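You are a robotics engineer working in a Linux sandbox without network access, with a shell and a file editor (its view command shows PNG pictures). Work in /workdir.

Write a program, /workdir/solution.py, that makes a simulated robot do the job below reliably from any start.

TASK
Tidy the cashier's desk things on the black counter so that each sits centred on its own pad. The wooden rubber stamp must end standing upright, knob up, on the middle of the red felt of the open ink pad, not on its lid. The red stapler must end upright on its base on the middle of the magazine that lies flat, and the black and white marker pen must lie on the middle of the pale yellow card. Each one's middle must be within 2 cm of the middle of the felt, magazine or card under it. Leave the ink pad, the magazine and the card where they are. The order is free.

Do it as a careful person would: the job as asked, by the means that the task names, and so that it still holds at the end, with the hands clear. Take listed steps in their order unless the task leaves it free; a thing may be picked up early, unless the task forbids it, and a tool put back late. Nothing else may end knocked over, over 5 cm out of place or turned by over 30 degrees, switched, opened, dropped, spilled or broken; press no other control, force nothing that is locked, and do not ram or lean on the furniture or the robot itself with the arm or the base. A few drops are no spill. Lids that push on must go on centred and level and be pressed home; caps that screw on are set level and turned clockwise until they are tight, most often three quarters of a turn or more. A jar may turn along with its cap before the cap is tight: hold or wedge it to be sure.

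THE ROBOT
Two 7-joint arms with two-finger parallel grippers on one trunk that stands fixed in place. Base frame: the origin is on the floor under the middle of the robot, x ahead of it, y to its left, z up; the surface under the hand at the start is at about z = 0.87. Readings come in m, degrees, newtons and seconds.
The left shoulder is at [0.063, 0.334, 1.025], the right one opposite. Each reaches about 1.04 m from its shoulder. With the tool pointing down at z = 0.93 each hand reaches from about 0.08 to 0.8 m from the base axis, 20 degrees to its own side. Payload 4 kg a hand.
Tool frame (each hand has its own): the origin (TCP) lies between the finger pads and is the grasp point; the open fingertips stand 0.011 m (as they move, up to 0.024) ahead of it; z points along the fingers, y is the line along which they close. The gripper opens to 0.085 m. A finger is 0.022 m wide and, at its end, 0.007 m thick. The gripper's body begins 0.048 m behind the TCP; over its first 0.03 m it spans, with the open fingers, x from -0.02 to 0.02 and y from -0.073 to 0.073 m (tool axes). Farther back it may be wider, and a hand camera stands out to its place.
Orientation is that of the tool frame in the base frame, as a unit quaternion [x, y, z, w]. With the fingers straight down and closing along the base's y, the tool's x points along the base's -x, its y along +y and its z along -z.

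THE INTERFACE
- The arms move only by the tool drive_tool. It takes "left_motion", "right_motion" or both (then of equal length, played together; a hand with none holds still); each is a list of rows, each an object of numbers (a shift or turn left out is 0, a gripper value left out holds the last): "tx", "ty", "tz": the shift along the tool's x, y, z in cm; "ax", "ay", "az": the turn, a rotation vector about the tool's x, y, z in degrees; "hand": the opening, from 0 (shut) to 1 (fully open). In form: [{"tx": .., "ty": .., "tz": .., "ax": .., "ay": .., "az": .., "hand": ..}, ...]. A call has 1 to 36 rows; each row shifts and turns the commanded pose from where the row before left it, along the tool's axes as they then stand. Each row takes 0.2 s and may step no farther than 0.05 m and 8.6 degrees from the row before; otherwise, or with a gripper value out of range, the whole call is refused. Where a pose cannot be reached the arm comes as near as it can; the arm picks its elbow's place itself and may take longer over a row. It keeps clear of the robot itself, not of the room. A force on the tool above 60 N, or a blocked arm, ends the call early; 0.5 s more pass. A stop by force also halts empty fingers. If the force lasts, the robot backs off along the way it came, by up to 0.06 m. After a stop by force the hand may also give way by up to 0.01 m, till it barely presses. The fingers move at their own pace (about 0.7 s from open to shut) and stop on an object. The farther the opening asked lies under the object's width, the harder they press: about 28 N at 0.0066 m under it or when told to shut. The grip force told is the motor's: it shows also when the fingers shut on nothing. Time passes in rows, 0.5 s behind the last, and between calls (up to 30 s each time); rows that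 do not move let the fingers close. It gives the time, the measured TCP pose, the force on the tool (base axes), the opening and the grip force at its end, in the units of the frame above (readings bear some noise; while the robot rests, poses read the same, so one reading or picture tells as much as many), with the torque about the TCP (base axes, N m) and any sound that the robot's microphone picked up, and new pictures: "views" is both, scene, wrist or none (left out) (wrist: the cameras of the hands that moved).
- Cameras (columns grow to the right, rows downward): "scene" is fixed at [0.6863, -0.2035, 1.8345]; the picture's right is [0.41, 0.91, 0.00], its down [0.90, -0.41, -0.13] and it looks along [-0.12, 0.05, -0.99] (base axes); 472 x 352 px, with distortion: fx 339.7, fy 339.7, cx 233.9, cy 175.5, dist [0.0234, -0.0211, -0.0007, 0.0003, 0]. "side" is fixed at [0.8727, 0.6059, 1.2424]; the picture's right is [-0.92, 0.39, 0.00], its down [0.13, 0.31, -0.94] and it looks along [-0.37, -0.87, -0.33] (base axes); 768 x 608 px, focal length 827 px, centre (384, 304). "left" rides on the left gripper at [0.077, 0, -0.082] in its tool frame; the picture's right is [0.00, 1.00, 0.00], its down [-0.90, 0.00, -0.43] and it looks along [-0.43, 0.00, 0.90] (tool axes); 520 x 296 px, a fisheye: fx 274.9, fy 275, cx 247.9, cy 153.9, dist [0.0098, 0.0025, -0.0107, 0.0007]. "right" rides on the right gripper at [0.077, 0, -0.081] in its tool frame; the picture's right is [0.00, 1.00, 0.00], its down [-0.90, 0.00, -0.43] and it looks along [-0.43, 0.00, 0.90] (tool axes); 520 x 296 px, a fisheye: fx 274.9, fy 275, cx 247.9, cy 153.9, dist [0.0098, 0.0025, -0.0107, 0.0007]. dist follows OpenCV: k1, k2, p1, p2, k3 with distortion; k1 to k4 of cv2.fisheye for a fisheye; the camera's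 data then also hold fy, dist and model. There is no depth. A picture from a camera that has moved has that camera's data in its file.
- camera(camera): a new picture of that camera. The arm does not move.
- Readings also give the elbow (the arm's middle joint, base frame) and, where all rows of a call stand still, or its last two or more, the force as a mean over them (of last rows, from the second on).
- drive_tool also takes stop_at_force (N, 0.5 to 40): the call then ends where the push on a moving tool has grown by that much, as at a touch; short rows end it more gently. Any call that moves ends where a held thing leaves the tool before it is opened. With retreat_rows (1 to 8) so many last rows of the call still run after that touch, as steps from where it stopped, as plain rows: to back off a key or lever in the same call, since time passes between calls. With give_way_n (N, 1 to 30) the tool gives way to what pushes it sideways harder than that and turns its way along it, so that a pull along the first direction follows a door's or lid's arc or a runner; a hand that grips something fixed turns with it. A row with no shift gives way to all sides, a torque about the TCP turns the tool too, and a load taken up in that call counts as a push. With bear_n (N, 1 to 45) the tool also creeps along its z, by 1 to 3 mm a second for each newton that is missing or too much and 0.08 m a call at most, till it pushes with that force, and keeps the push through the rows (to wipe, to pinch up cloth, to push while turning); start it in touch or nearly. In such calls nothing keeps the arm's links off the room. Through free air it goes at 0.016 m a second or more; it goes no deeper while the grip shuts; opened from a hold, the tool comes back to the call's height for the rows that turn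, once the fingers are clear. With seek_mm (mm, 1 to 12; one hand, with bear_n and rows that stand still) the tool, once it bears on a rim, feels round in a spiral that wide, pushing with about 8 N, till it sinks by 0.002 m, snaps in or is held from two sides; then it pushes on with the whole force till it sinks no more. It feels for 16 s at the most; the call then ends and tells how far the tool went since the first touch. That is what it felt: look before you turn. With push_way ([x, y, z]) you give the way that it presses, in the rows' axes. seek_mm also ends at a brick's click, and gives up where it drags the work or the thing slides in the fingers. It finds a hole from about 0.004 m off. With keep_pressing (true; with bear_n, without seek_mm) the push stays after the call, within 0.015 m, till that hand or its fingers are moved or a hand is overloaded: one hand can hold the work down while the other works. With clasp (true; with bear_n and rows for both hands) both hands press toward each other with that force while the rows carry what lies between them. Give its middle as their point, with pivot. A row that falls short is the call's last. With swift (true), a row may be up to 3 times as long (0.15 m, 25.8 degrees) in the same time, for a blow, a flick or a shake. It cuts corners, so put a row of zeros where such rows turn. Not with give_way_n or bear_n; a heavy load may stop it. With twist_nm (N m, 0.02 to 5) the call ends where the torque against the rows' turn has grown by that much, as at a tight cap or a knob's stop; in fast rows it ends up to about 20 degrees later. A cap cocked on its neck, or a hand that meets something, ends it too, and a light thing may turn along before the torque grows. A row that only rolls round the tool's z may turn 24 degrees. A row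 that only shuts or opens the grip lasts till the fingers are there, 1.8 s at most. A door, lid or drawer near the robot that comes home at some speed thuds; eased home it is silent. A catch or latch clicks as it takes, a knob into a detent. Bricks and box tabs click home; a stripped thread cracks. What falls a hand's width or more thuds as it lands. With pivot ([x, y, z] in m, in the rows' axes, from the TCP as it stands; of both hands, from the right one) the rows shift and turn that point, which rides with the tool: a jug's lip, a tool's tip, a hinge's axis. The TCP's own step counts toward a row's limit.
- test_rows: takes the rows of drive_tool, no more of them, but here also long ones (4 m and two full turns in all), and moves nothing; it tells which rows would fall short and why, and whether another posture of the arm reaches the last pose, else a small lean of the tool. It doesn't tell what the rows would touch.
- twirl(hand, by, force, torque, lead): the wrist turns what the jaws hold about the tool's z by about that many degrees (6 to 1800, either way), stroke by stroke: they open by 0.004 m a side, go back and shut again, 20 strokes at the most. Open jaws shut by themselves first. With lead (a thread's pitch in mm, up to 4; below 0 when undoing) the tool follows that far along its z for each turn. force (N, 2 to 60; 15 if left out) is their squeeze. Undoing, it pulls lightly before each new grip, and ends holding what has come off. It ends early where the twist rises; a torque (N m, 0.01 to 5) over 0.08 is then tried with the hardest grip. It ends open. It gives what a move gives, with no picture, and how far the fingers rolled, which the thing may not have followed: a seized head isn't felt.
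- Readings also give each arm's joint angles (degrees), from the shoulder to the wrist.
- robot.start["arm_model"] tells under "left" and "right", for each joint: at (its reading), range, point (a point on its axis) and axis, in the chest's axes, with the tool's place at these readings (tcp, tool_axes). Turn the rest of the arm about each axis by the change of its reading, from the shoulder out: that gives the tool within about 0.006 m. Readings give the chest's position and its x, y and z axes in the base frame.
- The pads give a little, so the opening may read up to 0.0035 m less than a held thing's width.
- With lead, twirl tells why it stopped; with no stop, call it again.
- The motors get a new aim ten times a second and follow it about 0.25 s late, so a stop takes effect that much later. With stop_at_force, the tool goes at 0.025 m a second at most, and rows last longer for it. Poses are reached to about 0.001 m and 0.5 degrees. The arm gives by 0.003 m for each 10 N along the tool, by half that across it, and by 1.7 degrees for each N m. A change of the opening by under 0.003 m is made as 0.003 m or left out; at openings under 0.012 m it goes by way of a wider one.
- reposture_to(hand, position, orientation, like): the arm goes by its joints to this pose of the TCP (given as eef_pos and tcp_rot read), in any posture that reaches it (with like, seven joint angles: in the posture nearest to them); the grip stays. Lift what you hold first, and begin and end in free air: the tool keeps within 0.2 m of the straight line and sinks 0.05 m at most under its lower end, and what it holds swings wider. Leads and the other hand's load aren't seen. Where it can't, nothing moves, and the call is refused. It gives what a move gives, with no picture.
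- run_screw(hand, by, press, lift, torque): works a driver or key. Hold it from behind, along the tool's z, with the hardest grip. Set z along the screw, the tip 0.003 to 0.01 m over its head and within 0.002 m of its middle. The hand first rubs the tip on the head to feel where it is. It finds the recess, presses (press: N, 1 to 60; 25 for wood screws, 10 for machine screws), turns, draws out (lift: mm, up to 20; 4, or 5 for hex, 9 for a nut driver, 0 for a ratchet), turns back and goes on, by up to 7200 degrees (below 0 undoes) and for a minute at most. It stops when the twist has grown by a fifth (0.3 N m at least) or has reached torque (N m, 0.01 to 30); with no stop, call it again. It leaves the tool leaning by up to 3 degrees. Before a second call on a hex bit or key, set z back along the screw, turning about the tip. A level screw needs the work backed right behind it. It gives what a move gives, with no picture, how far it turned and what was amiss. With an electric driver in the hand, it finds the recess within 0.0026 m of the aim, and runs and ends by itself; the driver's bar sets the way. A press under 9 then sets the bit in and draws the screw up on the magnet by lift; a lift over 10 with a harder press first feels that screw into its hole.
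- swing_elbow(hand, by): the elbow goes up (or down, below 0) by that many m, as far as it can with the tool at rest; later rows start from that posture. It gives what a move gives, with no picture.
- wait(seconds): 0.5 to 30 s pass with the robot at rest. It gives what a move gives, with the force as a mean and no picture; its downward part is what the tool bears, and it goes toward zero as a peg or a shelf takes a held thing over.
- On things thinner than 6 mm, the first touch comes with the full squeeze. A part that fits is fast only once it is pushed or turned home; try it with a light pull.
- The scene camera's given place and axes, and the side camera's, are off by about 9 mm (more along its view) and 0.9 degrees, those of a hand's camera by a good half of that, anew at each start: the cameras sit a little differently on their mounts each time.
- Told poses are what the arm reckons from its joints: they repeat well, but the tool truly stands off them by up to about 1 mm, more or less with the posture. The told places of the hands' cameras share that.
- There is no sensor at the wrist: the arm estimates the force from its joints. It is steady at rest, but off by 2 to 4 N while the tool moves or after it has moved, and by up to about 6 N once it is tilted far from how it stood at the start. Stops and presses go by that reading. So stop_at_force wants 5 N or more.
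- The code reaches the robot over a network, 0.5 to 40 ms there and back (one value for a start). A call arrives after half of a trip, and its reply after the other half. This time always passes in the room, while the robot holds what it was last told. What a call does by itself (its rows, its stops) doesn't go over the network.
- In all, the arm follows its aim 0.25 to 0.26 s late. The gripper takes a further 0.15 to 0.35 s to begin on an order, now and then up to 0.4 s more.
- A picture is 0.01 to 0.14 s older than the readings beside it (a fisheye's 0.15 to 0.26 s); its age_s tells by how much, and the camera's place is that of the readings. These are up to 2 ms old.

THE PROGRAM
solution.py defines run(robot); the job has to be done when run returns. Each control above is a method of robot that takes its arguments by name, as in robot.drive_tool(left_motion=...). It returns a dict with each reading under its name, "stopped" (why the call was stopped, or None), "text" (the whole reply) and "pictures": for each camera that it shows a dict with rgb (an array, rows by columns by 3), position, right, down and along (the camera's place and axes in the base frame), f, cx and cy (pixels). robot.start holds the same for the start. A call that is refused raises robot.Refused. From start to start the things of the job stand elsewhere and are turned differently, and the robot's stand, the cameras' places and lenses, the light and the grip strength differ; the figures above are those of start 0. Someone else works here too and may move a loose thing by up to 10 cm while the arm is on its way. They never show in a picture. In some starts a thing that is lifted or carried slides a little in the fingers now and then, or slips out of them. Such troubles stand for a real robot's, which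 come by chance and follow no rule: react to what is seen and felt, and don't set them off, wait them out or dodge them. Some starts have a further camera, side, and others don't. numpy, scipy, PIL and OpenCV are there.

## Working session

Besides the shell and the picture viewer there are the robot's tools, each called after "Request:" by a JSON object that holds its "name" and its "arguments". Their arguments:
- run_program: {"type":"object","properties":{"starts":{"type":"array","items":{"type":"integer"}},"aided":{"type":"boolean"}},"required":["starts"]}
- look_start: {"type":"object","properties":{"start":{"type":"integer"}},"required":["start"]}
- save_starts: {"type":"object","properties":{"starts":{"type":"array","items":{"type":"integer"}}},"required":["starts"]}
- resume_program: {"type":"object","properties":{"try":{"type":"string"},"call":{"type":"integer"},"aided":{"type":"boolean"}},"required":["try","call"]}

Start 0 reads:
t: 0.0
left_eef_pos: [0.3711, 0.0644, 1.1359]
left_tcp_rot: [0.001, 1.0, 0.0, 0.0]
left_force: [0.0, 0.0, 0.0]
left_ft_torque: [0.0, 0.0, 0.0]
left_finger_gap: 0.0852
left_grip_force: 0.0
left_joint angles: [39.9, 13.1, -0.6, 75.0, 0.1, 92.0, 139.7]
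left_elbow: [0.136, 0.273, 1.4349]
right_eef_pos: [0.3913, -0.3777, 1.1424]
right_tcp_rot: [-0.001, 1.0, 0.001, 0.001]
right_force: [0.0, 0.0, 0.0]
right_ft_torque: [0.0, 0.0, 0.0]
right_finger_gap: 0.0852
right_grip_force: 0.0
right_joint angles: [66.3, 18.4, 101.6, 87.8, -18.2, 95.7, -145.9]
right_elbow: [0.1279, -0.2078, 1.4219]
chest position: [0.0001, -0.0001, 1.0248]
chest axes: [[1.0, 0.0, 0.0], [0.0, 1.0, 0.0], [0.0, 0.0, 1.0]]
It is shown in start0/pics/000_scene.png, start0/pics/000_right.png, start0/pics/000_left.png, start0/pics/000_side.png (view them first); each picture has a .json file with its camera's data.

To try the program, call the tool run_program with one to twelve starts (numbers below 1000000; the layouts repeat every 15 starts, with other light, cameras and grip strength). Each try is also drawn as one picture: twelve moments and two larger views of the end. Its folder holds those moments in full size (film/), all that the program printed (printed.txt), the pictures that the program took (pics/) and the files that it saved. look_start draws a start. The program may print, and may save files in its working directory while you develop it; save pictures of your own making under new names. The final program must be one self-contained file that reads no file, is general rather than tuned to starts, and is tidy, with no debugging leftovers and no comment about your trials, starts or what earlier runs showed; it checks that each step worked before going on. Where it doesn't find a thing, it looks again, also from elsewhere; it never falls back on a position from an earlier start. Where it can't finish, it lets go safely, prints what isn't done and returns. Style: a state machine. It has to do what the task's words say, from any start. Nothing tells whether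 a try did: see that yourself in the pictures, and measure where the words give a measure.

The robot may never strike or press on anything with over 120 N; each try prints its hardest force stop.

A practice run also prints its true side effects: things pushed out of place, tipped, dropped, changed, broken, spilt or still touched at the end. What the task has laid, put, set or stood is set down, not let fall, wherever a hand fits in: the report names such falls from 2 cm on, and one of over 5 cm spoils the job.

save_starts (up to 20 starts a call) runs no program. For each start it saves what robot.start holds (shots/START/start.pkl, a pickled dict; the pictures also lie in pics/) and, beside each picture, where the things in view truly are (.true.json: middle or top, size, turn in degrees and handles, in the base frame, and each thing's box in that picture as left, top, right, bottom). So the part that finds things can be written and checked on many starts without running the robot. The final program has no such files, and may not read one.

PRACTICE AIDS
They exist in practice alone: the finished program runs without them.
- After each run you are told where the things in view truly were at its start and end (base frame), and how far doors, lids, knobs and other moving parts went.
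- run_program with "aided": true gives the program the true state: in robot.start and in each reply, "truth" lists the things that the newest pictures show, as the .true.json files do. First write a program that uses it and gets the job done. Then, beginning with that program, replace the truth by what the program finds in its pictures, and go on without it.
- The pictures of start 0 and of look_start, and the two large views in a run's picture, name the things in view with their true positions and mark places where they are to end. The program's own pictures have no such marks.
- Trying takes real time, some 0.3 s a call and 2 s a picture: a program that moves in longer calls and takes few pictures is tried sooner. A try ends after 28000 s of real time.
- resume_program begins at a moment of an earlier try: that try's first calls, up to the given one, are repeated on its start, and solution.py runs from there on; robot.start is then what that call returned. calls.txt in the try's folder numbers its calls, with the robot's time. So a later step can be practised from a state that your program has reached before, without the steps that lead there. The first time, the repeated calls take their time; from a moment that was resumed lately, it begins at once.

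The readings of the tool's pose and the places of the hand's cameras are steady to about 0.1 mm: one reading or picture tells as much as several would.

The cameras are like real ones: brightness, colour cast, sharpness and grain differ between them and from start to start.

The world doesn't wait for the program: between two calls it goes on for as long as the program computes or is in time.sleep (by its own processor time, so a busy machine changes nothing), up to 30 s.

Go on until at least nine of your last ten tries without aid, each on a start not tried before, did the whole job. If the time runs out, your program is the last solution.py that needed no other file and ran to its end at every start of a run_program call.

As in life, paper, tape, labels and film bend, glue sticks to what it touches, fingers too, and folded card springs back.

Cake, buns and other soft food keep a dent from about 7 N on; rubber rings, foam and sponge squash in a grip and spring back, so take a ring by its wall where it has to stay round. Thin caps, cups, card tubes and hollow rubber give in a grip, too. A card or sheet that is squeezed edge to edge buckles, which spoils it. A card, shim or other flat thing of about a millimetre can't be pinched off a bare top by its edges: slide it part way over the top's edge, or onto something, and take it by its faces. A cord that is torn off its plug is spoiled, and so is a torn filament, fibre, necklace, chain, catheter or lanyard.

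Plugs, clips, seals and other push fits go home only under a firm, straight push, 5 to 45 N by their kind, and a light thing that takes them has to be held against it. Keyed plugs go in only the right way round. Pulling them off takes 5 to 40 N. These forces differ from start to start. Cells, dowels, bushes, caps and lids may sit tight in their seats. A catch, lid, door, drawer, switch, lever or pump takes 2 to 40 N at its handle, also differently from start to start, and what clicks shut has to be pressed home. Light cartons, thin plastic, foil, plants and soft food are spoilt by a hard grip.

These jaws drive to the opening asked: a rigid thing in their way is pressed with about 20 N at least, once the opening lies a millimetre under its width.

```bash
cd /workdir; ls -laR . | head -50; cat start0/pics/*.json; nproc; python3 -c "import cv2, scipy, numpy; print(cv2.__version__, scipy.__version__, numpy.__version__)"; pip list 2>/dev/null
```

```text
.:
total 16
drwxr-xr-x  4 agent agent 4096 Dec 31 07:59 .
drwxr-xr-x 22 root  root  4096 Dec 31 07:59 ..
drwxr-xr-x  2 agent agent 4096 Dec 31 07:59 pics
drwxr-xr-x  3 agent agent 4096 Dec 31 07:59 start0

./pics:
total 8
drwxr-xr-x 2 agent agent 4096 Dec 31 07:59 .
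drwxr-xr-x 4 agent agent 4096 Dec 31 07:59 ..

./start0:
total 12
drwxr-xr-x 3 agent agent 4096 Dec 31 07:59 .
drwxr-xr-x 4 agent agent 4096 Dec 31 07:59 ..
drwxr-xr-x 2 agent agent 4096 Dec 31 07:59 pics

./start0/pics:
total 1396
drwxr-xr-x 2 agent agent   4096 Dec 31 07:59 .
drwxr-xr-x 3 agent agent   4096 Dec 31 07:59 ..
-rw-r--r-- 1 agent agent    270 Jan  1  1970 000_left.json
-rw-r--r-- 1 agent agent 208280 Jan  1  1970 000_left.png
-rw-r--r-- 1 agent agent    271 Jan  1  1970 000_right.json
-rw-r--r-- 1 agent agent 211884 Jan  1  1970 000_right.png
-rw-r--r-- 1 agent agent    274 Jan  1  1970 000_scene.json
-rw-r--r-- 1 agent agent 272604 Jan  1  1970 000_scene.png
-rw-r--r-- 1 agent agent    198 Jan  1  1970 000_side.json
-rw-r--r-- 1 agent agent 706490 Jan  1  1970 000_side.png
{"position": [0.2943, 0.0645, 1.2168], "right": [0.003, 1.0, 0.0003], "down": [0.9034, -0.0029, 0.4289], "along": [0.4289, -0.001, -0.9034], "f": 274.9, "cx": 247.9, "cy": 153.9, "fy": 275.0, "dist": [0.0098, 0.0025, -0.0107, 0.0007], "model": "fisheye", "age_s": 0.221}{"position": [0.3143, -0.3775, 1.224], "right": [-0.0005, 1.0, 0.0008], "down": [0.9024, 0.0001, 0.4308], "along": [0.4308, 0.0009, -0.9024], "f": 274.9, "cx": 247.9, "cy": 153.9, "fy": 275.0, "dist": [0.0098, 0.0025, -0.0107, 0.0007], "model": "fisheye", "age_s": 0.167}{"position": [0.6863, -0.2035, 1.8345], "right": [0.4146, 0.91, 0.0], "down": [0.9022, -0.4111, -0.1303], "along": [-0.1185, 0.054, -0.9915], "f": 339.7, "cx": 233.9, "cy": 175.5, "fy": 339.7, "dist": [0.0234, -0.0211, -0.0007, 0.0003, 0], "model": "radial", "age_s": 0.108}{"position": [0.8727, 0.6059, 1.2424], "right": [-0.9197, 0.3925, 0.0], "down": [0.1304, 0.3055, -0.9432], "along": [-0.3702, -0.8675, -0.3322], "f": 827.3, "cx": 384.0, "cy": 304.0, "age_s":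 0.092}2
4.12.0 1.16.1 2.3.5
```

View /workdir/start0/pics/000_scene.png

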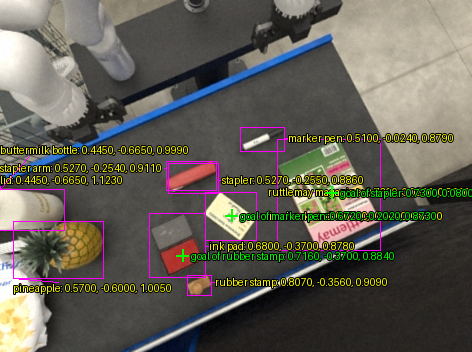

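View /workdir/start0/pics/000_right.png

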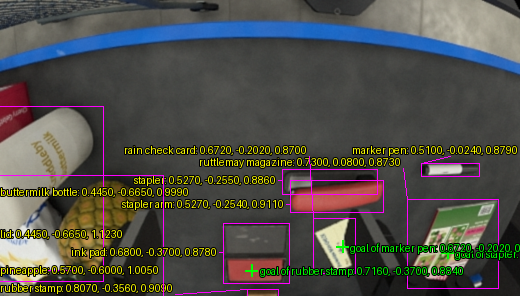

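View /workdir/start0/pics/000_left.png

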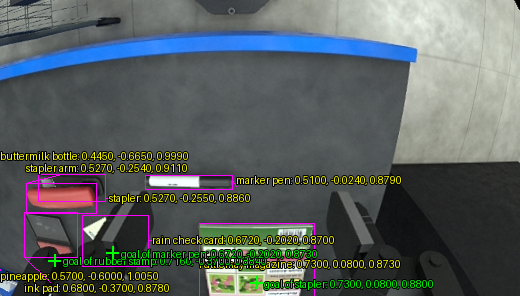

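View /workdir/start0/pics/000_side.png

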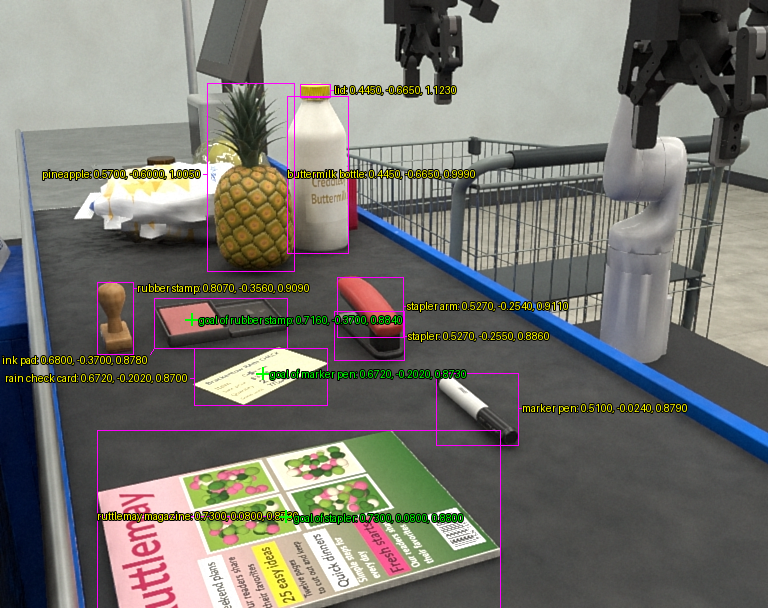

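Request:
{"name": "save_starts", "arguments": {"starts": [0,1,2,3,4,5,6,7,8,9,10,11,12,13,14,15,16,17,18,19]}}

```text
shots/0: start.pkl, pics/000_scene.true.json, pics/000_right.true.json, pics/000_left.true.json, pics/000_side.true.json
shots/1: start.pkl, pics/000_scene.true.json, pics/000_right.true.json, pics/000_left.true.json, pics/000_side.true.json
shots/2: start.pkl, pics/000_scene.true.json, pics/000_right.true.json, pics/000_left.true.json, pics/000_side.true.json
shots/3: start.pkl, pics/000_scene.true.json, pics/000_right.true.json, pics/000_left.true.json, pics/000_side.true.json
shots/4: start.pkl, pics/000_scene.true.json, pics/000_right.true.json, pics/000_left.true.json, pics/000_side.true.json
shots/5: start.pkl, pics/000_scene.true.json, pics/000_right.true.json, pics/000_left.true.json, pics/000_side.true.json
shots/6: start.pkl, pics/000_scene.true.json, pics/000_right.true.json, pics/000_left.true.json, pics/000_side.true.json
shots/7: start.pkl, pics/000_scene.true.json, pics/000_right.true.json, pics/000_left.true.json, pics/000_side.true.json
shots/8: start.pkl, pics/000_scene.true.json, pics/000_right.true.json, pics/000_left.true.json, pics/000_side.true.json
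shots/9: start.pkl, pics/000_scene.true.json, pics/000_right.true.json, pics/000_left.true.json, pics/000_side.true.json
shots/10: start.pkl, pics/000_scene.true.json, pics/000_right.true.json, pics/000_left.true.json, pics/000_side.true.json
shots/11: start.pkl, pics/000_scene.true.json, pics/000_right.true.json, pics/000_left.true.json, pics/000_side.true.json
shots/12: start.pkl, pics/000_scene.true.json, pics/000_right.true.json, pics/000_left.true.json, pics/000_side.true.json
shots/13: start.pkl, pics/000_scene.true.json, pics/000_right.true.json, pics/000_left.true.json, pics/000_side.true.json
shots/14: start.pkl, pics/000_scene.true.json, pics/000_right.true.json, pics/000_left.true.json, pics/000_side.true.json
shots/15: start.pkl, pics/000_scene.true.json, pics/000_right.true.json, pics/000_left.true.json, pics/000_side.true.json
shots/16: start.pkl, pics/000_scene.true.json, pics/000_right.true.json, pics/000_left.true.json, pics/000_side.true.json
shots/17: start.pkl, pics/000_scene.true.json, pics/000_right.true.json, pics/000_left.true.json, pics/000_side.true.json
shots/18: start.pkl, pics/000_scene.true.json, pics/000_right.true.json, pics/000_left.true.json, pics/000_side.true.json
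shots/19: start.pkl, pics/000_scene.true.json, pics/000_right.true.json, pics/000_left.true.json, pics/000_side.true.json
```

```bash
cd /workdir; ls shots/0 shots/0/pics; cat shots/0/pics/000_scene.true.json; echo; python3 -c "
import pickle
d=pickle.load(open('shots/0/start.pkl','rb'))
for k,v in d.items():
    if k=='pictures':
        for c,p in v.items(): print(c,{a:(b if a!='rgb' else b.shape) for a,b in p.items()})
    else: print(k,repr(v))
"
```

```text
shots/0:
pics
start.pkl

shots/0/pics:
000_left.json
000_left.png
000_left.true.json
000_right.json
000_right.png
000_right.true.json
000_scene.json
000_scene.png
000_scene.true.json
000_side.json
000_side.png
000_side.true.json
{"time_s": 0.0, "things": [{"name": "rubber stamp", "centre": [0.807, -0.356, 0.909], "size": [0.062, 0.032, 0.078], "yaw": 90.0, "tilt": 0, "foot_top_z": [0.87, 0.948], "handles": [[0.807, -0.356, 0.931]], "box": [187, 275, 211, 295]}, {"name": "ink pad", "top": [0.716, -0.37, 0.884], "size": [0.096, 0.058], "yaw": 90.0}, {"name": "stapler", "centre": [0.527, -0.255, 0.886], "size": [0.15, 0.038, 0.032], "yaw": 90.0, "tilt": 0, "foot_top_z": [0.87, 0.902], "box": [168, 163, 218, 193]}, {"name": "ruttlemay magazine", "centre": [0.73, 0.08, 0.873], "size": [0.195, 0.007, 0.26], "yaw": 90.0, "tilt": 90, "foot_top_z": [0.87, 0.877], "box": [277, 139, 380, 250]}, {"name": "marker pen", "centre": [0.51, -0.024, 0.879], "size": [0.135, 0.02, 0.018], "yaw": 90.0, "tilt": 0, "foot_top_z": [0.87, 0.888], "box": [240, 127, 284, 151]}, {"name": "rain check card", "centre": [0.672, -0.202, 0.87], "size": [0.127, 0.076, 0.0], "yaw": -151.0, "tilt": 0, "foot_top_z": [0.87, 0.87], "box": [205, 192, 256, 240]}, {"name": "lid", "centre": [0.445, -0.665, 1.123], "size": [0.046, 0.046, 0.016], "yaw": -170.0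, "tilt": 0, "foot_top_z": [1.115, 1.131], "box": [-6, 201, -3, 215]}, {"name": "stapler arm", "centre": [0.527, -0.254, 0.911], "handles": [[0.527, -0.295, 0.926]], "moves": "turns", "axis": [1.0, 0.0, 0.0], "pivot": [0.527, -0.196, 0.894], "now": -0.0, "shut_open": [0.0, 9.0], "box": [166, 161, 216, 190]}, {"name": "buttermilk bottle", "centre": [0.445, -0.665, 0.999], "size": [0.094, 0.094, 0.258], "yaw": -170.0, "tilt": 0, "foot_top_z": [0.87, 1.128], "box": [-6, 189, 64, 230]}, {"name": "pineapple", "centre": [0.57, -0.6, 1.005], "size": [0.12, 0.12, 0.269], "yaw": 90.0, "tilt": 0, "foot_top_z": [0.87, 1.139], "box": [13, 221, 103, 278]}, {"name": "ink pad", "centre": [0.68, -0.37, 0.878], "size": [0.11, 0.144, 0.016], "yaw": 90.0, "tilt": 0, "foot_top_z": [0.87, 0.886], "box": [149, 213, 205, 277]}]}
stopped None
text 't: 0.0\nleft_eef_pos: [0.3711, 0.0644, 1.1359]\nleft_tcp_rot: [0.001, 1.0, 0.0, 0.0]\nleft_force: [0.0, 0.0, 0.0]\nleft_ft_torque: [0.0, 0.0, 0.0]\nleft_finger_gap: 0.0852\nleft_grip_force: 0.0\nleft_joint angles: [39.9, 13.1, -0.6, 75.0, 0.1, 92.0, 139.7]\nleft_elbow: [0.136, 0.273, 1.4349]\nright_eef_pos: [0.3913, -0.3777, 1.1424]\nright_tcp_rot: [-0.001, 1.0, 0.001, 0.001]\nright_force: [0.0, 0.0, 0.0]\nright_ft_torque: [0.0, 0.0, 0.0]\nright_finger_gap: 0.0852\nright_grip_force: 0.0\nright_joint angles: [66.3, 18.4, 101.6, 87.8, -18.2, 95.7, -145.9]\nright_elbow: [0.1279, -0.2078, 1.4219]\nchest position: [0.0001, -0.0001, 1.0248]\nchest axes: [[1.0, 0.0, 0.0], [0.0, 1.0, 0.0], [0.0, 0.0, 1.0]]'
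t 0.0
left_eef_pos [0.3711, 0.0644, 1.1359]
left_tcp_rot [0.001, 1.0, 0.0, 0.0]
left_force [0.0, 0.0, 0.0]
left_ft_torque [0.0, 0.0, 0.0]
left_finger_gap 0.0852
left_grip_force 0.0
left_joint angles [39.9, 13.1, -0.6, 75.0, 0.1, 92.0, 139.7]
left_elbow [0.136, 0.273, 1.4349]
right_eef_pos [0.3913, -0.3777, 1.1424]
right_tcp_rot [-0.001, 1.0, 0.001, 0.001]
right_force [0.0, 0.0, 0.0]
right_ft_torque [0.0, 0.0, 0.0]
right_finger_gap 0.0852
right_grip_force 0.0
right_joint angles [66.3, 18.4, 101.6, 87.8, -18.2, 95.7, -145.9]
right_elbow [0.1279, -0.2078, 1.4219]
chest position [0.0001, -0.0001, 1.0248]
chest axes [[1.0, 0.0, 0.0], [0.0, 1.0, 0.0], [0.0, 0.0, 1.0]]
scene {'position': array([ 0.6863, -0.2035,  1.8345]), 'right': array([0.4146, 0.91  , 0.    ]), 'down': array([ 0.9022, -0.4111, -0.1303]), 'along': array([-0.1185,  0.054 , -0.9915]), 'f': 339.7, 'cx': 233.9, 'cy': 175.5, 'fy': 339.7, 'dist': array([ 0.0234, -0.0211, -0.0007,  0.0003,  0.    ]), 'model': 'radial', 'age_s': 0.108, 'rgb': (352, 472, 3)}
right {'position': array([ 0.3143, -0.3775,  1.224 ]), 'right': array([-5.e-04,  1.e+00,  8.e-04]), 'down': array([9.024e-01, 1.000e-04, 4.308e-01]), 'along': array([ 4.308e-01,  9.000e-04, -9.024e-01]), 'f': 274.9, 'cx': 247.9, 'cy': 153.9, 'fy': 275.0, 'dist': array([ 0.0098,  0.0025, -0.0107,  0.0007]), 'model': 'fisheye', 'age_s': 0.167, 'rgb': (296, 520, 3)}
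left {'position': array([0.2943, 0.0645, 1.2168]), 'right': array([3.e-03, 1.e+00, 3.e-04]), 'down': array([ 0.9034, -0.0029,  0.4289]), 'along': array([ 0.4289, -0.001 , -0.9034]), 'f': 274.9, 'cx': 247.9, 'cy': 153.9, 'fy': 275.0, 'dist': array([ 0.0098,  0.0025, -0.0107,  0.0007]), 'model': 'fisheye', 'age_s': 0.221, 'rgb': (296, 520, 3)}
side {'position': array([0.8727, 0.6059, 1.2424]), 'right': array([-0.9197,  0.3925,  0.    ]), 'down': array([ 0.1304,  0.3055, -0.9432]), 'along': array([-0.3702, -0.8675, -0.3322]), 'f': 827.3, 'cx': 384.0, 'cy': 304.0, 'age_s': 0.092, 'rgb': (608, 768, 3)}
arm_model {'left': {'at': [39.9, 13.07, -0.55, 74.99, 0.12, 91.99, 139.7], 'range': [[-175.0, 175.0], [-126.0, 126.0], [-175.0, 175.0], [2.0, 145.0], [-175.0, 175.0], [-117.0, 117.0], [-175.0, 175.0]], 'point': [[0.06, 0.33, -0.1284], [0.0634, 0.3341, 0.0], [0.104, 0.3085, 0.2049], [0.1364, 0.2731, 0.4099], [0.2908, 0.1332, 0.417], [0.3713, 0.0644, 0.4205], [0.3711, 0.0643, 0.2531]], 'axis': [[0.0, 0.0, -1.0], [0.6414, 0.7672, 0.0], [0.1735, -0.1451, 0.9741], [0.6486, 0.7612, -0.0022], [0.7608, -0.6481, 0.0339], [0.6485, 0.7612, 0.0], [-0.0007, 0.0005, -1.0]], 'slides': [False, False, False, False, False, False, False], 'tcp': [0.371, 0.0644, 0.111], 'tool_axes': [[-1.0, 0.0023, 0.0007], [0.0023, 1.0, 0.0005], [-0.0007, 0.0005, -1.0]]}, 'right': {'at': [66.27, 18.41, 101.57, 87.76, -18.21, 95.73, -145.92], 'range': [[-175.0, 175.0], [-126.0, 126.0], [-175.0, 175.0], [2.0, 145.0], [-175.0, 175.0], [-117.0, 117.0], [-175.0, 175.0]], 'point': [[0.06, -0.33, -0.1284], [0.0649, -0.3322, 0.0], [0.0975, -0.2739, 0.1996], [0.1278, -0.2082, 0.3972], [0.3032, -0.3193, 0.4162], [0.3907, -0.3781, 0.4268], [0.391, -0.3778, 0.2594]], 'axis': [[0.0, 0.0, 1.0], [-0.9154, 0.4025, 0.0], [-0.1271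, -0.2892, -0.9488], [0.5577, 0.7702, -0.3095], [-0.8246, 0.5567, -0.1005], [0.5594, 0.8289, 0.0016], [-0.0013, -0.001, 1.0]], 'slides': [False, False, False, False, False, False, False], 'tcp': [0.3912, -0.3777, 0.1173], 'tool_axes': [[-1.0, -0.001, -0.0013], [-0.001, 1.0, 0.001], [0.0013, 0.001, -1.0]]}}
```

```bash
cd /workdir; mkdir -p tmp; cat > mont.py <<'E'
import pickle,cv2,numpy as np,sys
def load(s): return pickle.load(open(f'shots/{s}/start.pkl','rb'))
def mont(ims,n,path):
    h=max(i.shape[0] for i in ims);w=max(i.shape[1] for i in ims)
    rows=(len(ims)+n-1)//n
    o=np.zeros((rows*h,n*w,3),np.uint8)
    for k,i in enumerate(ims): o[k//n*h:k//n*h+i.shape[0],k%n*w:k%n*w+i.shape[1]]=i
    cv2.imwrite(path,o[...,::-1])
def lab(i,t):
    i=np.ascontiguousarray(i).copy();cv2.putText(i,str(t),(4,18),0,0.6,(255,255,0),2);return i
if __name__=='__main__':
    mont([lab(load(s)['pictures']['scene']['rgb'],s) for s in range(0,9)],3,'tmp/a.png')
    mont([lab(load(s)['pictures']['scene']['rgb'],s) for s in range(9,18)],3,'tmp/b.png')
E
python3 mont.py
```

```text
(no output)
```

View /workdir/tmp/a.png

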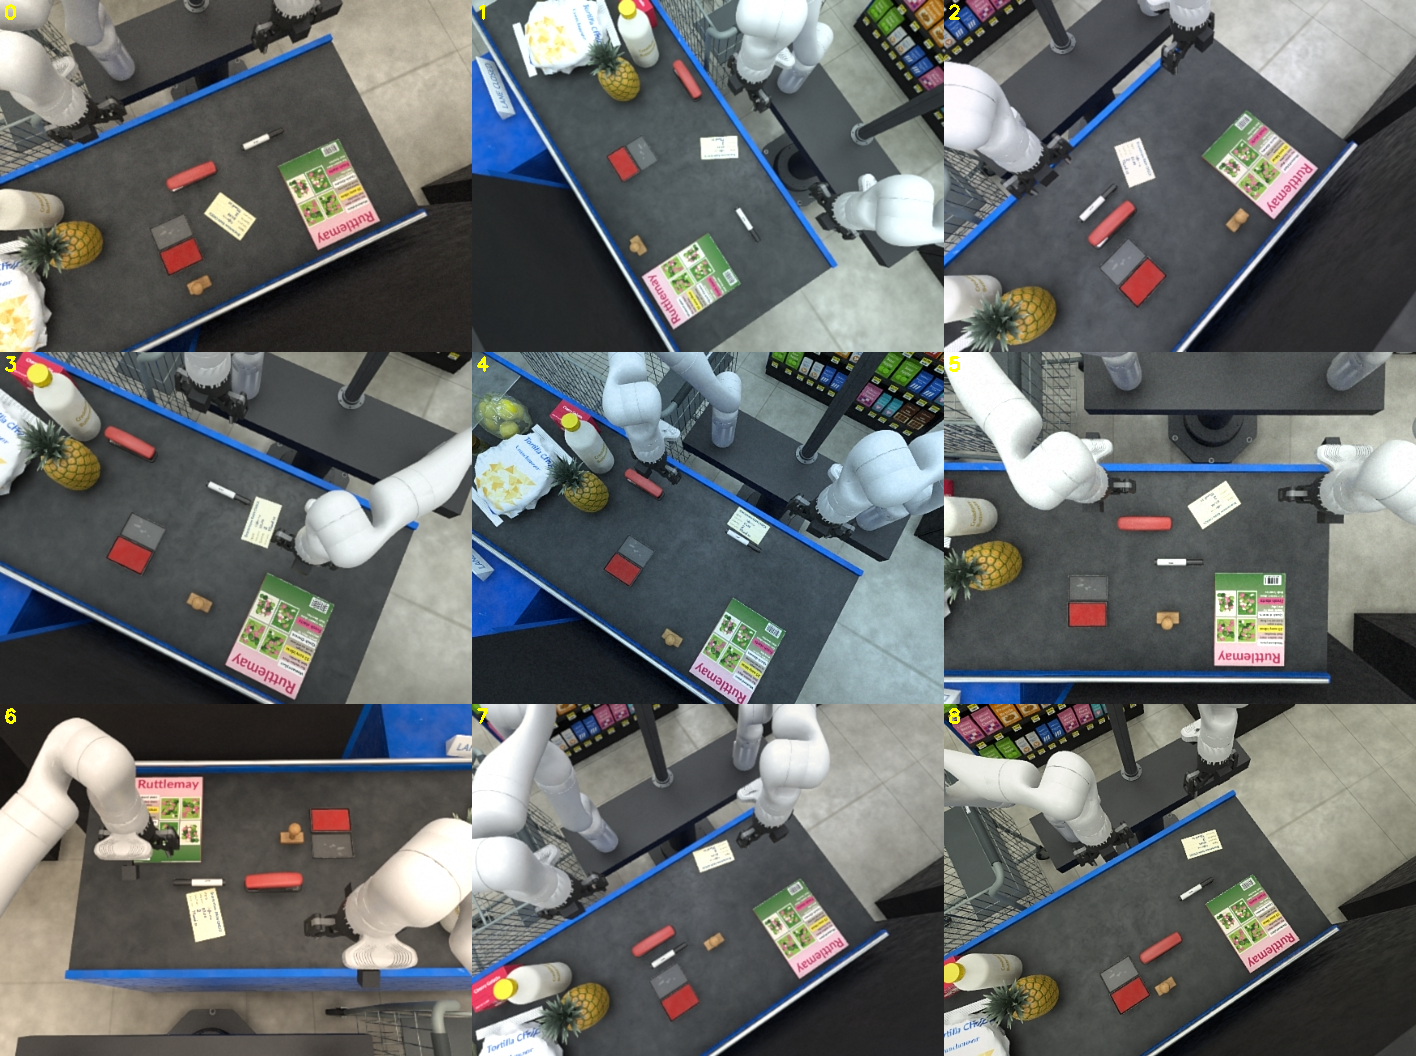

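View /workdir/tmp/b.png

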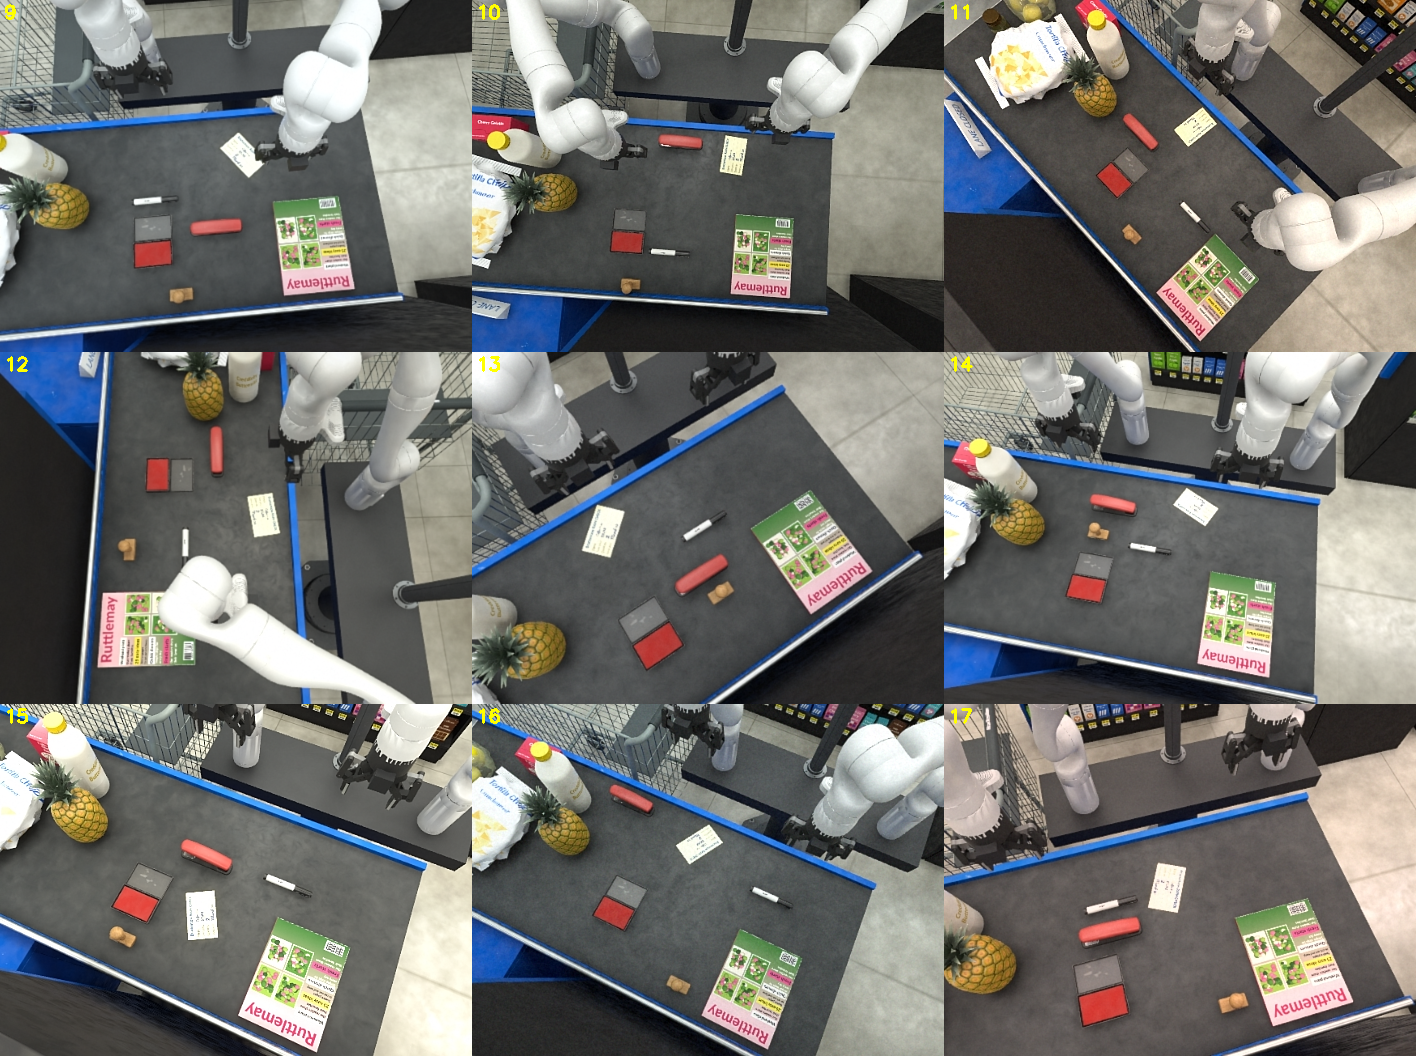

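```bash
cd /workdir; cat > tr.py <<'E'
import json,glob,pickle,numpy as np
def truth(s):
    T={}
    for f in glob.glob(f'shots/{s}/pics/*.true.json'):
        for t in json.load(open(f))['things']:
            n=t['name']
            if 'top' in t: n+=' top'
            T[n]=t
    return T
if __name__=='__main__':
  for s in range(20):
    T=truth(s); d=pickle.load(open(f'shots/{s}/start.pkl','rb'))
    print(s,list(d['pictures']),[d['pictures'][c]['rgb'].shape[:2] for c in d['pictures']],'L',d['left_eef_pos'],d['left_tcp_rot'],'R',d['right_eef_pos'],d['right_tcp_rot'])
    print('    J',d['left_joint angles'],d['right_joint angles'],d['chest position'],d['pictures']['scene']['position'],d['pictures']['scene']['f'],d['pictures']['left']['f'])
    print('   ',' | '.join(f"{n[:8]} {T[n].get('centre',T[n].get('top'))} {T[n]['yaw']}" for n in ['rubber stamp','ink pad top','stapler','ruttlemay magazine','marker pen','rain check card','pineapple','buttermilk bottle'] if n in T))
  print({(n,tuple(t.get('size',[]))) for s in range(20) for n,t in truth(s).items()})
E
python3 tr.py
```

```text
0 ['scene', 'right', 'left', 'side'] [(352, 472), (296, 520), (296, 520), (608, 768)] L [0.3711, 0.0644, 1.1359] [0.001, 1.0, 0.0, 0.0] R [0.3913, -0.3777, 1.1424] [-0.001, 1.0, 0.001, 0.001]
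    J [39.9, 13.1, -0.6, 75.0, 0.1, 92.0, 139.7] [66.3, 18.4, 101.6, 87.8, -18.2, 95.7, -145.9] [0.0001, -0.0001, 1.0248] [ 0.6863 -0.2035  1.8345] 339.7 274.9
    rubber s [0.807, -0.356, 0.909] 90.0 | ink pad  [0.716, -0.37, 0.884] 90.0 | stapler [0.527, -0.255, 0.886] 90.0 | ruttlema [0.73, 0.08, 0.873] 90.0 | marker p [0.51, -0.024, 0.879] 90.0 | rain che [0.672, -0.202, 0.87] -151.0 | pineappl [0.57, -0.6, 1.005] 90.0 | buttermi [0.445, -0.665, 0.999] -170.0
1 ['scene', 'right', 'left', 'side'] [(352, 472), (296, 520), (296, 520), (608, 768)] L [0.3676, 0.0796, 1.1372] [0.001, 1.0, -0.001, 0.001] R [0.3662, -0.2785, 1.1571] [0.0, 1.0, 0.0, 0.0]
    J [27.6, 12.0, -14.9, 76.7, 3.1, 91.6, 138.1] [116.2, -28.4, 67.6, 88.1, 26.7, 102.1, 134.7] [-0.0001, 0.0, 1.0249] [ 0.612  -0.0849  1.8968] 303.1 274.9
    rubber s [0.865, -0.109, 0.909] 90.0 | ink pad  [0.766, -0.37, 0.884] 90.0 | stapler [0.426, -0.495, 0.886] 90.0 | ruttlema [0.78, 0.08, 0.873] 90.0 | marker p [0.525, 0.031, 0.879] 90.0 | rain che [0.458, -0.24, 0.87] -30.0 | buttermi [0.495, -0.665, 0.999] -170.0
2 ['scene', 'right', 'left', 'side'] [(352, 472), (296, 520), (296, 520), (608, 768)] L [0.4544, 0.0699, 1.1061] [-0.001, 1.0, 0.0, 0.0] R [0.4307, -0.3323, 1.0948] [0.001, 1.0, 0.001, 0.001]
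    J [23.1, 23.2, -16.9, 67.2, 6.6, 90.5, 141.4] [121.0, -38.1, 77.3, 90.5, 37.4, 97.3, 138.5] [0.0002, -0.0, 1.0248] [ 0.754  -0.2939  1.8139] 350.6 274.9
    rubber s [0.79, -0.087, 0.909] 90.0 | ink pad  [0.716, -0.37, 0.884] 90.0 | stapler [0.559, -0.321, 0.886] 90.0 | ruttlema [0.73, 0.08, 0.873] 90.0 | marker p [0.486, -0.307, 0.879] 90.0 | rain che [0.473, -0.157, 0.87] -26.0 | pineappl [0.57, -0.6, 1.005] 90.0 | buttermi [0.445, -0.665, 0.999] -170.0
3 ['scene', 'right', 'left', 'side'] [(352, 472), (296, 520), (296, 520), (608, 768)] L [0.5433, 0.0184, 1.0584] [0.0, 1.0, -0.001, 0.001] R [0.3664, -0.2781, 1.1583] [0.0, 1.0, 0.0, 0.0]
    J [27.4, 39.0, -13.0, 49.1, 8.1, 92.5, 142.9] [112.3, -24.1, 70.2, 87.9, 23.0, 99.9, 140.4] [0.0, 0.0001, 1.0248] [ 0.6897 -0.0754  1.8649] 365.3 274.9
    rubber s [0.748, -0.146, 0.909] 90.0 | ink pad  [0.716, -0.37, 0.884] 90.0 | stapler [0.442, -0.51, 0.886] 90.0 | ruttlema [0.73, 0.08, 0.873] 90.0 | marker p [0.448, -0.206, 0.879] 90.0 | rain che [0.479, -0.089, 0.87] -174.0 | pineappl [0.57, -0.6, 1.005] 90.0 | buttermi [0.445, -0.665, 0.999] -170.0
4 ['scene', 'right', 'left', 'side'] [(352, 472), (296, 520), (296, 520), (608, 768)] L [0.3668, 0.0829, 1.1736] [0.0, 1.0, 0.0, 0.0] R [0.4272, -0.3361, 1.079] [0.0, 1.0, 0.0, 0.0]
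    J [32.5, 11.7, -8.2, 70.0, 1.7, 98.4, 139.7] [120.1, -39.4, 76.8, 93.5, 38.4, 95.6, 137.4] [-0.0003, 0.0, 1.0247] [ 0.6589 -0.0359  1.8852] 302.0 274.9
    rubber s [0.806, -0.064, 0.909] 90.0 | ink pad  [0.716, -0.32, 0.884] 90.0 | stapler [0.438, -0.426, 0.886] 90.0 | ruttlema [0.73, 0.13, 0.873] 90.0 | marker p [0.423, -0.034, 0.879] 90.0 | rain che [0.364, -0.046, 0.87] 87.0 | pineappl [0.57, -0.55, 1.005] 90.0 | buttermi [0.445, -0.615, 0.999] -170.0
5 ['scene', 'right', 'left', 'side'] [(352, 472), (296, 520), (296, 520), (608, 768)] L [0.4492, 0.0972, 1.1307] [0.0, 1.0, 0.0, 0.0] R [0.4315, -0.3304, 1.0825] [0.0, 1.0, 0.0, 0.0]
    J [18.2, 20.8, -20.1, 66.7, 7.0, 93.7, 143.4] [121.4, -38.4, 78.4, 92.3, 37.7, 95.3, 138.0] [-0.0, 0.0002, 1.0249] [ 0.484  -0.1671  1.8729] 355.6 274.9
    rubber s [0.775, -0.198, 0.909] 90.0 | ink pad  [0.766, -0.42, 0.884] 90.0 | stapler [0.512, -0.261, 0.886] 90.0 | ruttlema [0.78, 0.03, 0.873] 90.0 | marker p [0.621, -0.167, 0.879] 90.0 | rain che [0.461, -0.07, 0.87] -56.0 | pineappl [0.62, -0.65, 1.005] 90.0 | buttermi [0.495, -0.715, 0.999] -170.0
6 ['scene', 'right', 'left', 'side'] [(352, 472), (296, 520), (296, 520), (608, 768)] L [0.5383, 0.074, 1.092] [0.0, 1.0, 0.0, 0.0] R [0.3546, -0.2936, 1.1649] [0.0, 1.0, 0.0, 0.0]
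    J [15.8, 35.5, -28.0, 51.9, 15.9, 95.6, 142.4] [108.8, -26.5, 64.7, 88.3, 24.4, 102.5, 138.9] [-0.0001, 0.0, 1.025] [ 0.2357 -0.1004  1.8079] 377.1 274.9
    rubber s [0.665, -0.262, 0.909] 90.0 | ink pad  [0.716, -0.37, 0.884] 90.0 | stapler [0.533, -0.207, 0.886] 90.0 | ruttlema [0.73, 0.08, 0.873] 90.0 | marker p [0.542, -0.015, 0.879] 90.0 | rain che [0.458, -0.032, 0.87] -167.0 | pineappl [0.57, -0.6, 1.005] 90.0 | buttermi [0.445, -0.665, 0.999] -170.0
7 ['scene', 'right', 'left', 'side'] [(352, 472), (296, 520), (296, 520), (608, 768)] L [0.4555, 0.0621, 1.134] [0.0, 1.0, 0.0, 0.001] R [0.3774, -0.391, 1.1843] [0.0, 1.0, 0.0, 0.0]
    J [27.2, 23.6, -11.9, 61.0, 4.8, 95.8, 142.4] [71.0, 10.5, 99.9, 81.1, -10.5, 100.5, -152.9] [0.0001, 0.0, 1.0249] [ 0.6252 -0.2015  1.8727] 298.7 274.9
    rubber s [0.619, -0.183, 0.909] 90.0 | ink pad  [0.716, -0.37, 0.884] 90.0 | stapler [0.515, -0.345, 0.886] 90.0 | ruttlema [0.73, 0.08, 0.873] 90.0 | marker p [0.578, -0.328, 0.879] 90.0 | rain che [0.373, -0.026, 0.87] -102.0 | pineappl [0.57, -0.6, 1.005] 90.0 | buttermi [0.445, -0.665, 0.999] -170.0
8 ['scene', 'right', 'left', 'side'] [(352, 472), (296, 520), (296, 520), (608, 768)] L [0.3693, 0.0681, 1.1678] [0.0, 1.0, 0.0, -0.002] R [0.3893, -0.2457, 1.1512] [0.001, 1.0, 0.0, 0.001]
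    J [45.0, 12.9, 6.9, 69.4, -1.6, 98.0, 141.5] [-46.4, 27.0, -96.9, 82.1, 27.3, 100.0, 133.8] [0.0, 0.0001, 1.0246] [ 0.7104 -0.2257  1.8964] 309.5 274.9
    rubber s [0.752, -0.314, 0.909] 90.0 | ink pad  [0.716, -0.42, 0.884] 90.0 | stapler [0.646, -0.267, 0.886] 90.0 | ruttlema [0.73, 0.03, 0.873] 90.0 | marker p [0.542, -0.065, 0.879] 90.0 | rain che [0.413, 0.041, 0.87] -104.0
9 ['scene', 'right', 'left', 'side'] [(352, 472), (296, 520), (296, 520), (608, 768)] L [0.5416, 0.0412, 1.1246] [0.0, 1.0, 0.0, 0.0] R [0.3769, -0.2637, 1.1779] [0.0, 1.0, 0.0, -0.001]
    J [26.7, 38.2, -12.2, 38.1, 7.7, 104.2, 145.7] [122.1, -26.8, 72.1, 82.2, 26.3, 105.1, 135.3] [-0.0, -0.0001, 1.0247] [ 0.7448 -0.1002  1.8359] 324.9 274.9
    rubber s [0.831, -0.246, 0.909] 90.0 | ink pad  [0.716, -0.32, 0.884] 90.0 | stapler [0.66, -0.138, 0.886] 90.0 | ruttlema [0.73, 0.13, 0.873] 90.0 | marker p [0.565, -0.31, 0.879] 90.0 | rain che [0.445, -0.038, 0.87] 37.0 | pineappl [0.57, -0.55, 1.005] 90.0 | buttermi [0.445, -0.615, 0.999] -170.0
10 ['scene', 'right', 'left', 'side'] [(352, 472), (296, 520), (296, 520), (608, 768)] L [0.3669, 0.0828, 1.1338] [-0.001, 1.0, 0.0, 0.0] R [0.4492, -0.306, 1.087] [0.001, 1.0, 0.0, 0.0]
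    J [31.0, 11.4, -9.9, 77.8, 1.9, 91.0, 139.3] [-46.5, 28.1, -79.1, 85.3, 27.5, 89.0, 148.2] [0.0, -0.0, 1.0249] [ 0.5589 -0.0789  1.9262] 303.4 274.9
    rubber s [0.849, -0.296, 0.909] 90.0 | ink pad  [0.716, -0.32, 0.884] 90.0 | stapler [0.373, -0.17, 0.886] 90.0 | ruttlema [0.73, 0.13, 0.873] 90.0 | marker p [0.742, -0.178, 0.879] 90.0 | rain che [0.4, 0.013, 0.87] 175.0 | pineappl [0.57, -0.55, 1.005] 90.0 | buttermi [0.445, -0.615, 0.999] -170.0
11 ['scene', 'right', 'left', 'side'] [(352, 472), (296, 520), (296, 520), (608, 768)] L [0.5401, 0.0593, 1.1234] [0.0, 1.0, 0.0, 0.0] R [0.3641, -0.2811, 1.1562] [0.001, 1.0, 0.0, -0.002]
    J [25.3, 35.9, -10.4, 42.4, 6.2, 102.1, 147.5] [110.0, -23.0, 70.3, 88.5, 21.7, 99.1, 142.1] [0.0002, 0.0, 1.0248] [ 0.6608 -0.0672  1.8688] 301.5 274.9
    rubber s [0.793, -0.151, 0.909] 90.0 | ink pad  [0.716, -0.32, 0.884] 90.0 | stapler [0.546, -0.374, 0.886] 90.0 | ruttlema [0.73, 0.13, 0.873] 90.0 | marker p [0.611, -0.051, 0.879] 90.0 | rain che [0.394, -0.267, 0.87] -5.0 | pineappl [0.57, -0.55, 1.005] 90.0 | buttermi [0.445, -0.615, 0.999] -170.0
12 ['scene', 'right', 'left', 'side'] [(352, 472), (296, 520), (296, 520), (608, 768)] L [0.5428, 0.0282, 1.0903] [0.0, 1.0, 0.0, 0.0] R [0.3645, -0.2798, 1.1592] [-0.002, 1.0, 0.001, 0.0]
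    J [27.5, 38.4, -11.5, 44.1, 7.2, 98.0, 144.4] [109.9, -22.7, 70.1, 88.1, 21.6, 99.3, 142.5] [-0.0003, 0.0001, 1.0248] [0.4932 0.0605 1.8518] 346.8 274.9
    rubber s [0.79, -0.139, 0.909] 90.0 | ink pad  [0.716, -0.37, 0.884] 90.0 | stapler [0.534, -0.435, 0.886] 90.0 | ruttlema [0.73, 0.08, 0.873] 90.0 | marker p [0.631, -0.134, 0.879] 90.0 | rain che [0.398, -0.238, 0.87] 98.0 | pineappl [0.57, -0.6, 1.005] 90.0 | buttermi [0.445, -0.665, 0.999] -170.0
13 ['scene', 'right', 'left', 'side'] [(352, 472), (296, 520), (296, 520), (608, 768)] L [0.3652, 0.0897, 1.1507] [0.0, 1.0, 0.0, 0.0] R [0.3945, -0.2359, 1.1816] [0.0, 1.0, 0.0, 0.001]
    J [30.3, 10.6, -9.9, 75.6, 1.8, 93.9, 140.1] [-41.3, 19.3, -82.9, 74.9, 19.6, 101.8, 143.0] [-0.0001, -0.0001, 1.0247] [ 0.7411 -0.1917  1.8406] 377.5 274.9
    rubber s [0.695, -0.125, 0.909] 90.0 | ink pad  [0.716, -0.32, 0.884] 90.0 | stapler [0.633, -0.143, 0.886] 90.0 | ruttlema [0.73, 0.13, 0.873] 90.0 | marker p [0.529, -0.065, 0.879] 90.0 | rain che [0.392, -0.291, 0.87] 133.0 | pineappl [0.57, -0.55, 1.005] 90.0 | buttermi [0.445, -0.615, 0.999] -170.0
14 ['scene', 'right', 'left', 'side'] [(352, 472), (296, 520), (296, 520), (608, 768)] L [0.4564, 0.0526, 1.1876] [0.0, 1.0, -0.001, 0.0] R [0.3989, -0.3693, 1.1329] [0.001, 1.0, 0.0, 0.001]
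    J [32.3, 26.1, -5.3, 46.6, 2.4, 107.4, 143.6] [109.0, -33.6, 72.2, 88.4, 32.5, 101.0, 146.8] [0.0001, 0.0001, 1.0247] [ 0.837  -0.0364  1.8091] 320.7 274.9
    rubber s [0.544, -0.33, 0.909] 90.0 | ink pad  [0.716, -0.32, 0.884] 90.0 | stapler [0.448, -0.304, 0.886] 90.0 | ruttlema [0.73, 0.13, 0.873] 90.0 | marker p [0.565, -0.162, 0.879] 90.0 | rain che [0.393, -0.045, 0.87] -116.0 | pineappl [0.57, -0.55, 1.005] 90.0 | buttermi [0.445, -0.615, 0.999] -170.0
15 ['scene', 'right', 'left', 'side'] [(352, 472), (296, 520), (296, 520), (608, 768)] L [0.3721, 0.0545, 1.1596] [0.0, 1.0, 0.0, 0.0] R [0.369, -0.2748, 1.1827] [0.0, 1.0, 0.0, 0.001]
    J [41.2, 14.3, -0.1, 69.0, 0.0, 96.7, 138.7] [117.1, -25.7, 69.8, 82.6, 25.0, 105.3, 137.7] [0.0001, -0.0, 1.0249] [ 0.8677 -0.0236  1.7853] 356.1 274.9
    rubber s [0.807, -0.356, 0.909] 90.0 | ink pad  [0.716, -0.37, 0.884] 90.0 | stapler [0.527, -0.255, 0.886] 90.0 | ruttlema [0.73, 0.08, 0.873] 90.0 | marker p [0.51, -0.024, 0.879] 90.0 | rain che [0.672, -0.202, 0.87] -151.0 | pineappl [0.57, -0.6, 1.005] 90.0 | buttermi [0.445, -0.665, 0.999] -170.0
16 ['scene', 'right', 'left', 'side'] [(352, 472), (296, 520), (296, 520), (608, 768)] L [0.4576, 0.0432, 1.1413] [-0.001, 1.0, -0.001, 0.0] R [0.3438, -0.305, 1.1731] [0.0, 1.0, 0.0, -0.001]
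    J [29.0, 25.9, -12.7, 56.2, 5.5, 98.4, 140.3] [110.2, -31.0, 59.3, 88.1, 27.5, 106.9, 133.7] [0.0, -0.0001, 1.0248] [ 0.8148 -0.0475  1.8511] 334.0 274.9
    rubber s [0.865, -0.109, 0.909] 90.0 | ink pad  [0.766, -0.37, 0.884] 90.0 | stapler [0.426, -0.495, 0.886] 90.0 | ruttlema [0.78, 0.08, 0.873] 90.0 | marker p [0.525, 0.031, 0.879] 90.0 | rain che [0.458, -0.24, 0.87] -30.0 | buttermi [0.495, -0.665, 0.999] -170.0
17 ['scene', 'right', 'left', 'side'] [(352, 472), (296, 520), (296, 520), (608, 768)] L [0.3708, 0.063, 1.1549] [0.0, 1.0, 0.0, 0.0] R [0.4437, -0.4436, 1.1306] [0.0, 1.0, 0.0, 0.001]
    J [46.0, 13.2, 7.5, 71.4, -1.7, 95.6, 141.2] [29.5, 17.5, 65.6, 79.3, -15.9, 93.1, -145.9] [0.0001, -0.0001, 1.0248] [ 0.8379 -0.2291  1.79  ] 373.1 274.9
    rubber s [0.79, -0.087, 0.909] 90.0 | ink pad  [0.716, -0.37, 0.884] 90.0 | stapler [0.559, -0.321, 0.886] 90.0 | ruttlema [0.73, 0.08, 0.873] 90.0 | marker p [0.486, -0.307, 0.879] 90.0 | rain che [0.473, -0.157, 0.87] -26.0 | pineappl [0.57, -0.6, 1.005] 90.0 | buttermi [0.445, -0.665, 0.999] -170.0
18 ['scene', 'right', 'left', 'side'] [(352, 472), (296, 520), (296, 520), (608, 768)] L [0.4555, 0.0652, 1.142] [0.0, 1.0, 0.0, 0.0] R [0.4656, -0.4823, 1.0859] [0.0, 1.0, 0.0, 0.0]
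    J [27.6, 23.4, -10.7, 59.7, 4.2, 97.2, 143.1] [15.7, 21.3, 54.4, 80.6, -17.2, 86.8, -142.2] [0.0, -0.0, 1.0246] [ 0.7957 -0.3566  1.829 ] 358.9 274.9
    rubber s [0.748, -0.146, 0.909] 90.0 | ink pad  [0.716, -0.37, 0.884] 90.0 | stapler [0.442, -0.51, 0.886] 90.0 | ruttlema [0.73, 0.08, 0.873] 90.0 | marker p [0.448, -0.206, 0.879] 90.0 | rain che [0.479, -0.089, 0.87] -174.0 | pineappl [0.57, -0.6, 1.005] 90.0 | buttermi [0.445, -0.665, 0.999] -170.0
19 ['scene', 'right', 'left', 'side'] [(352, 472), (296, 520), (296, 520), (608, 768)] L [0.3701, 0.0676, 1.1352] [-0.001, 1.0, 0.0, 0.0] R [0.4252, -0.3386, 1.083] [0.0, 1.0, 0.0, 0.0]
    J [40.5, 12.6, 0.6, 75.6, -0.2, 91.7, 140.1] [119.6, -39.5, 75.9, 93.2, 38.4, 96.4, 137.5] [-0.0001, 0.0001, 1.0248] [ 0.6613 -0.1859  1.8893] 329.8 274.9
    rubber s [0.806, -0.064, 0.909] 90.0 | ink pad  [0.716, -0.32, 0.884] 90.0 | stapler [0.438, -0.426, 0.886] 90.0 | ruttlema [0.73, 0.13, 0.873] 90.0 | marker p [0.423, -0.034, 0.879] 90.0 | rain che [0.364, -0.046, 0.87] 87.0 | pineappl [0.57, -0.55, 1.005] 90.0 | buttermi [0.445, -0.615, 0.999] -170.0
{('ink pad top', (0.096, 0.058)), ('buttermilk bottle', (0.094, 0.094, 0.258)), ('rubber stamp', (0.062, 0.032, 0.078)), ('lid', (0.046, 0.046, 0.016)), ('stapler arm', ()), ('gelatin box', (0.12, 0.075, 0.1)), ('stapler', (0.15, 0.038, 0.032)), ('pineapple', (0.12, 0.12, 0.269)), ('ink pad', (0.11, 0.144, 0.016)), ('tortilla chip bag', (0.244, 0.324, 0.121)), ('marker pen', (0.135, 0.02, 0.018)), ('ruttlemay magazine', (0.195, 0.007, 0.26)), ('rain check card', (0.127, 0.076, 0.0))}
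```

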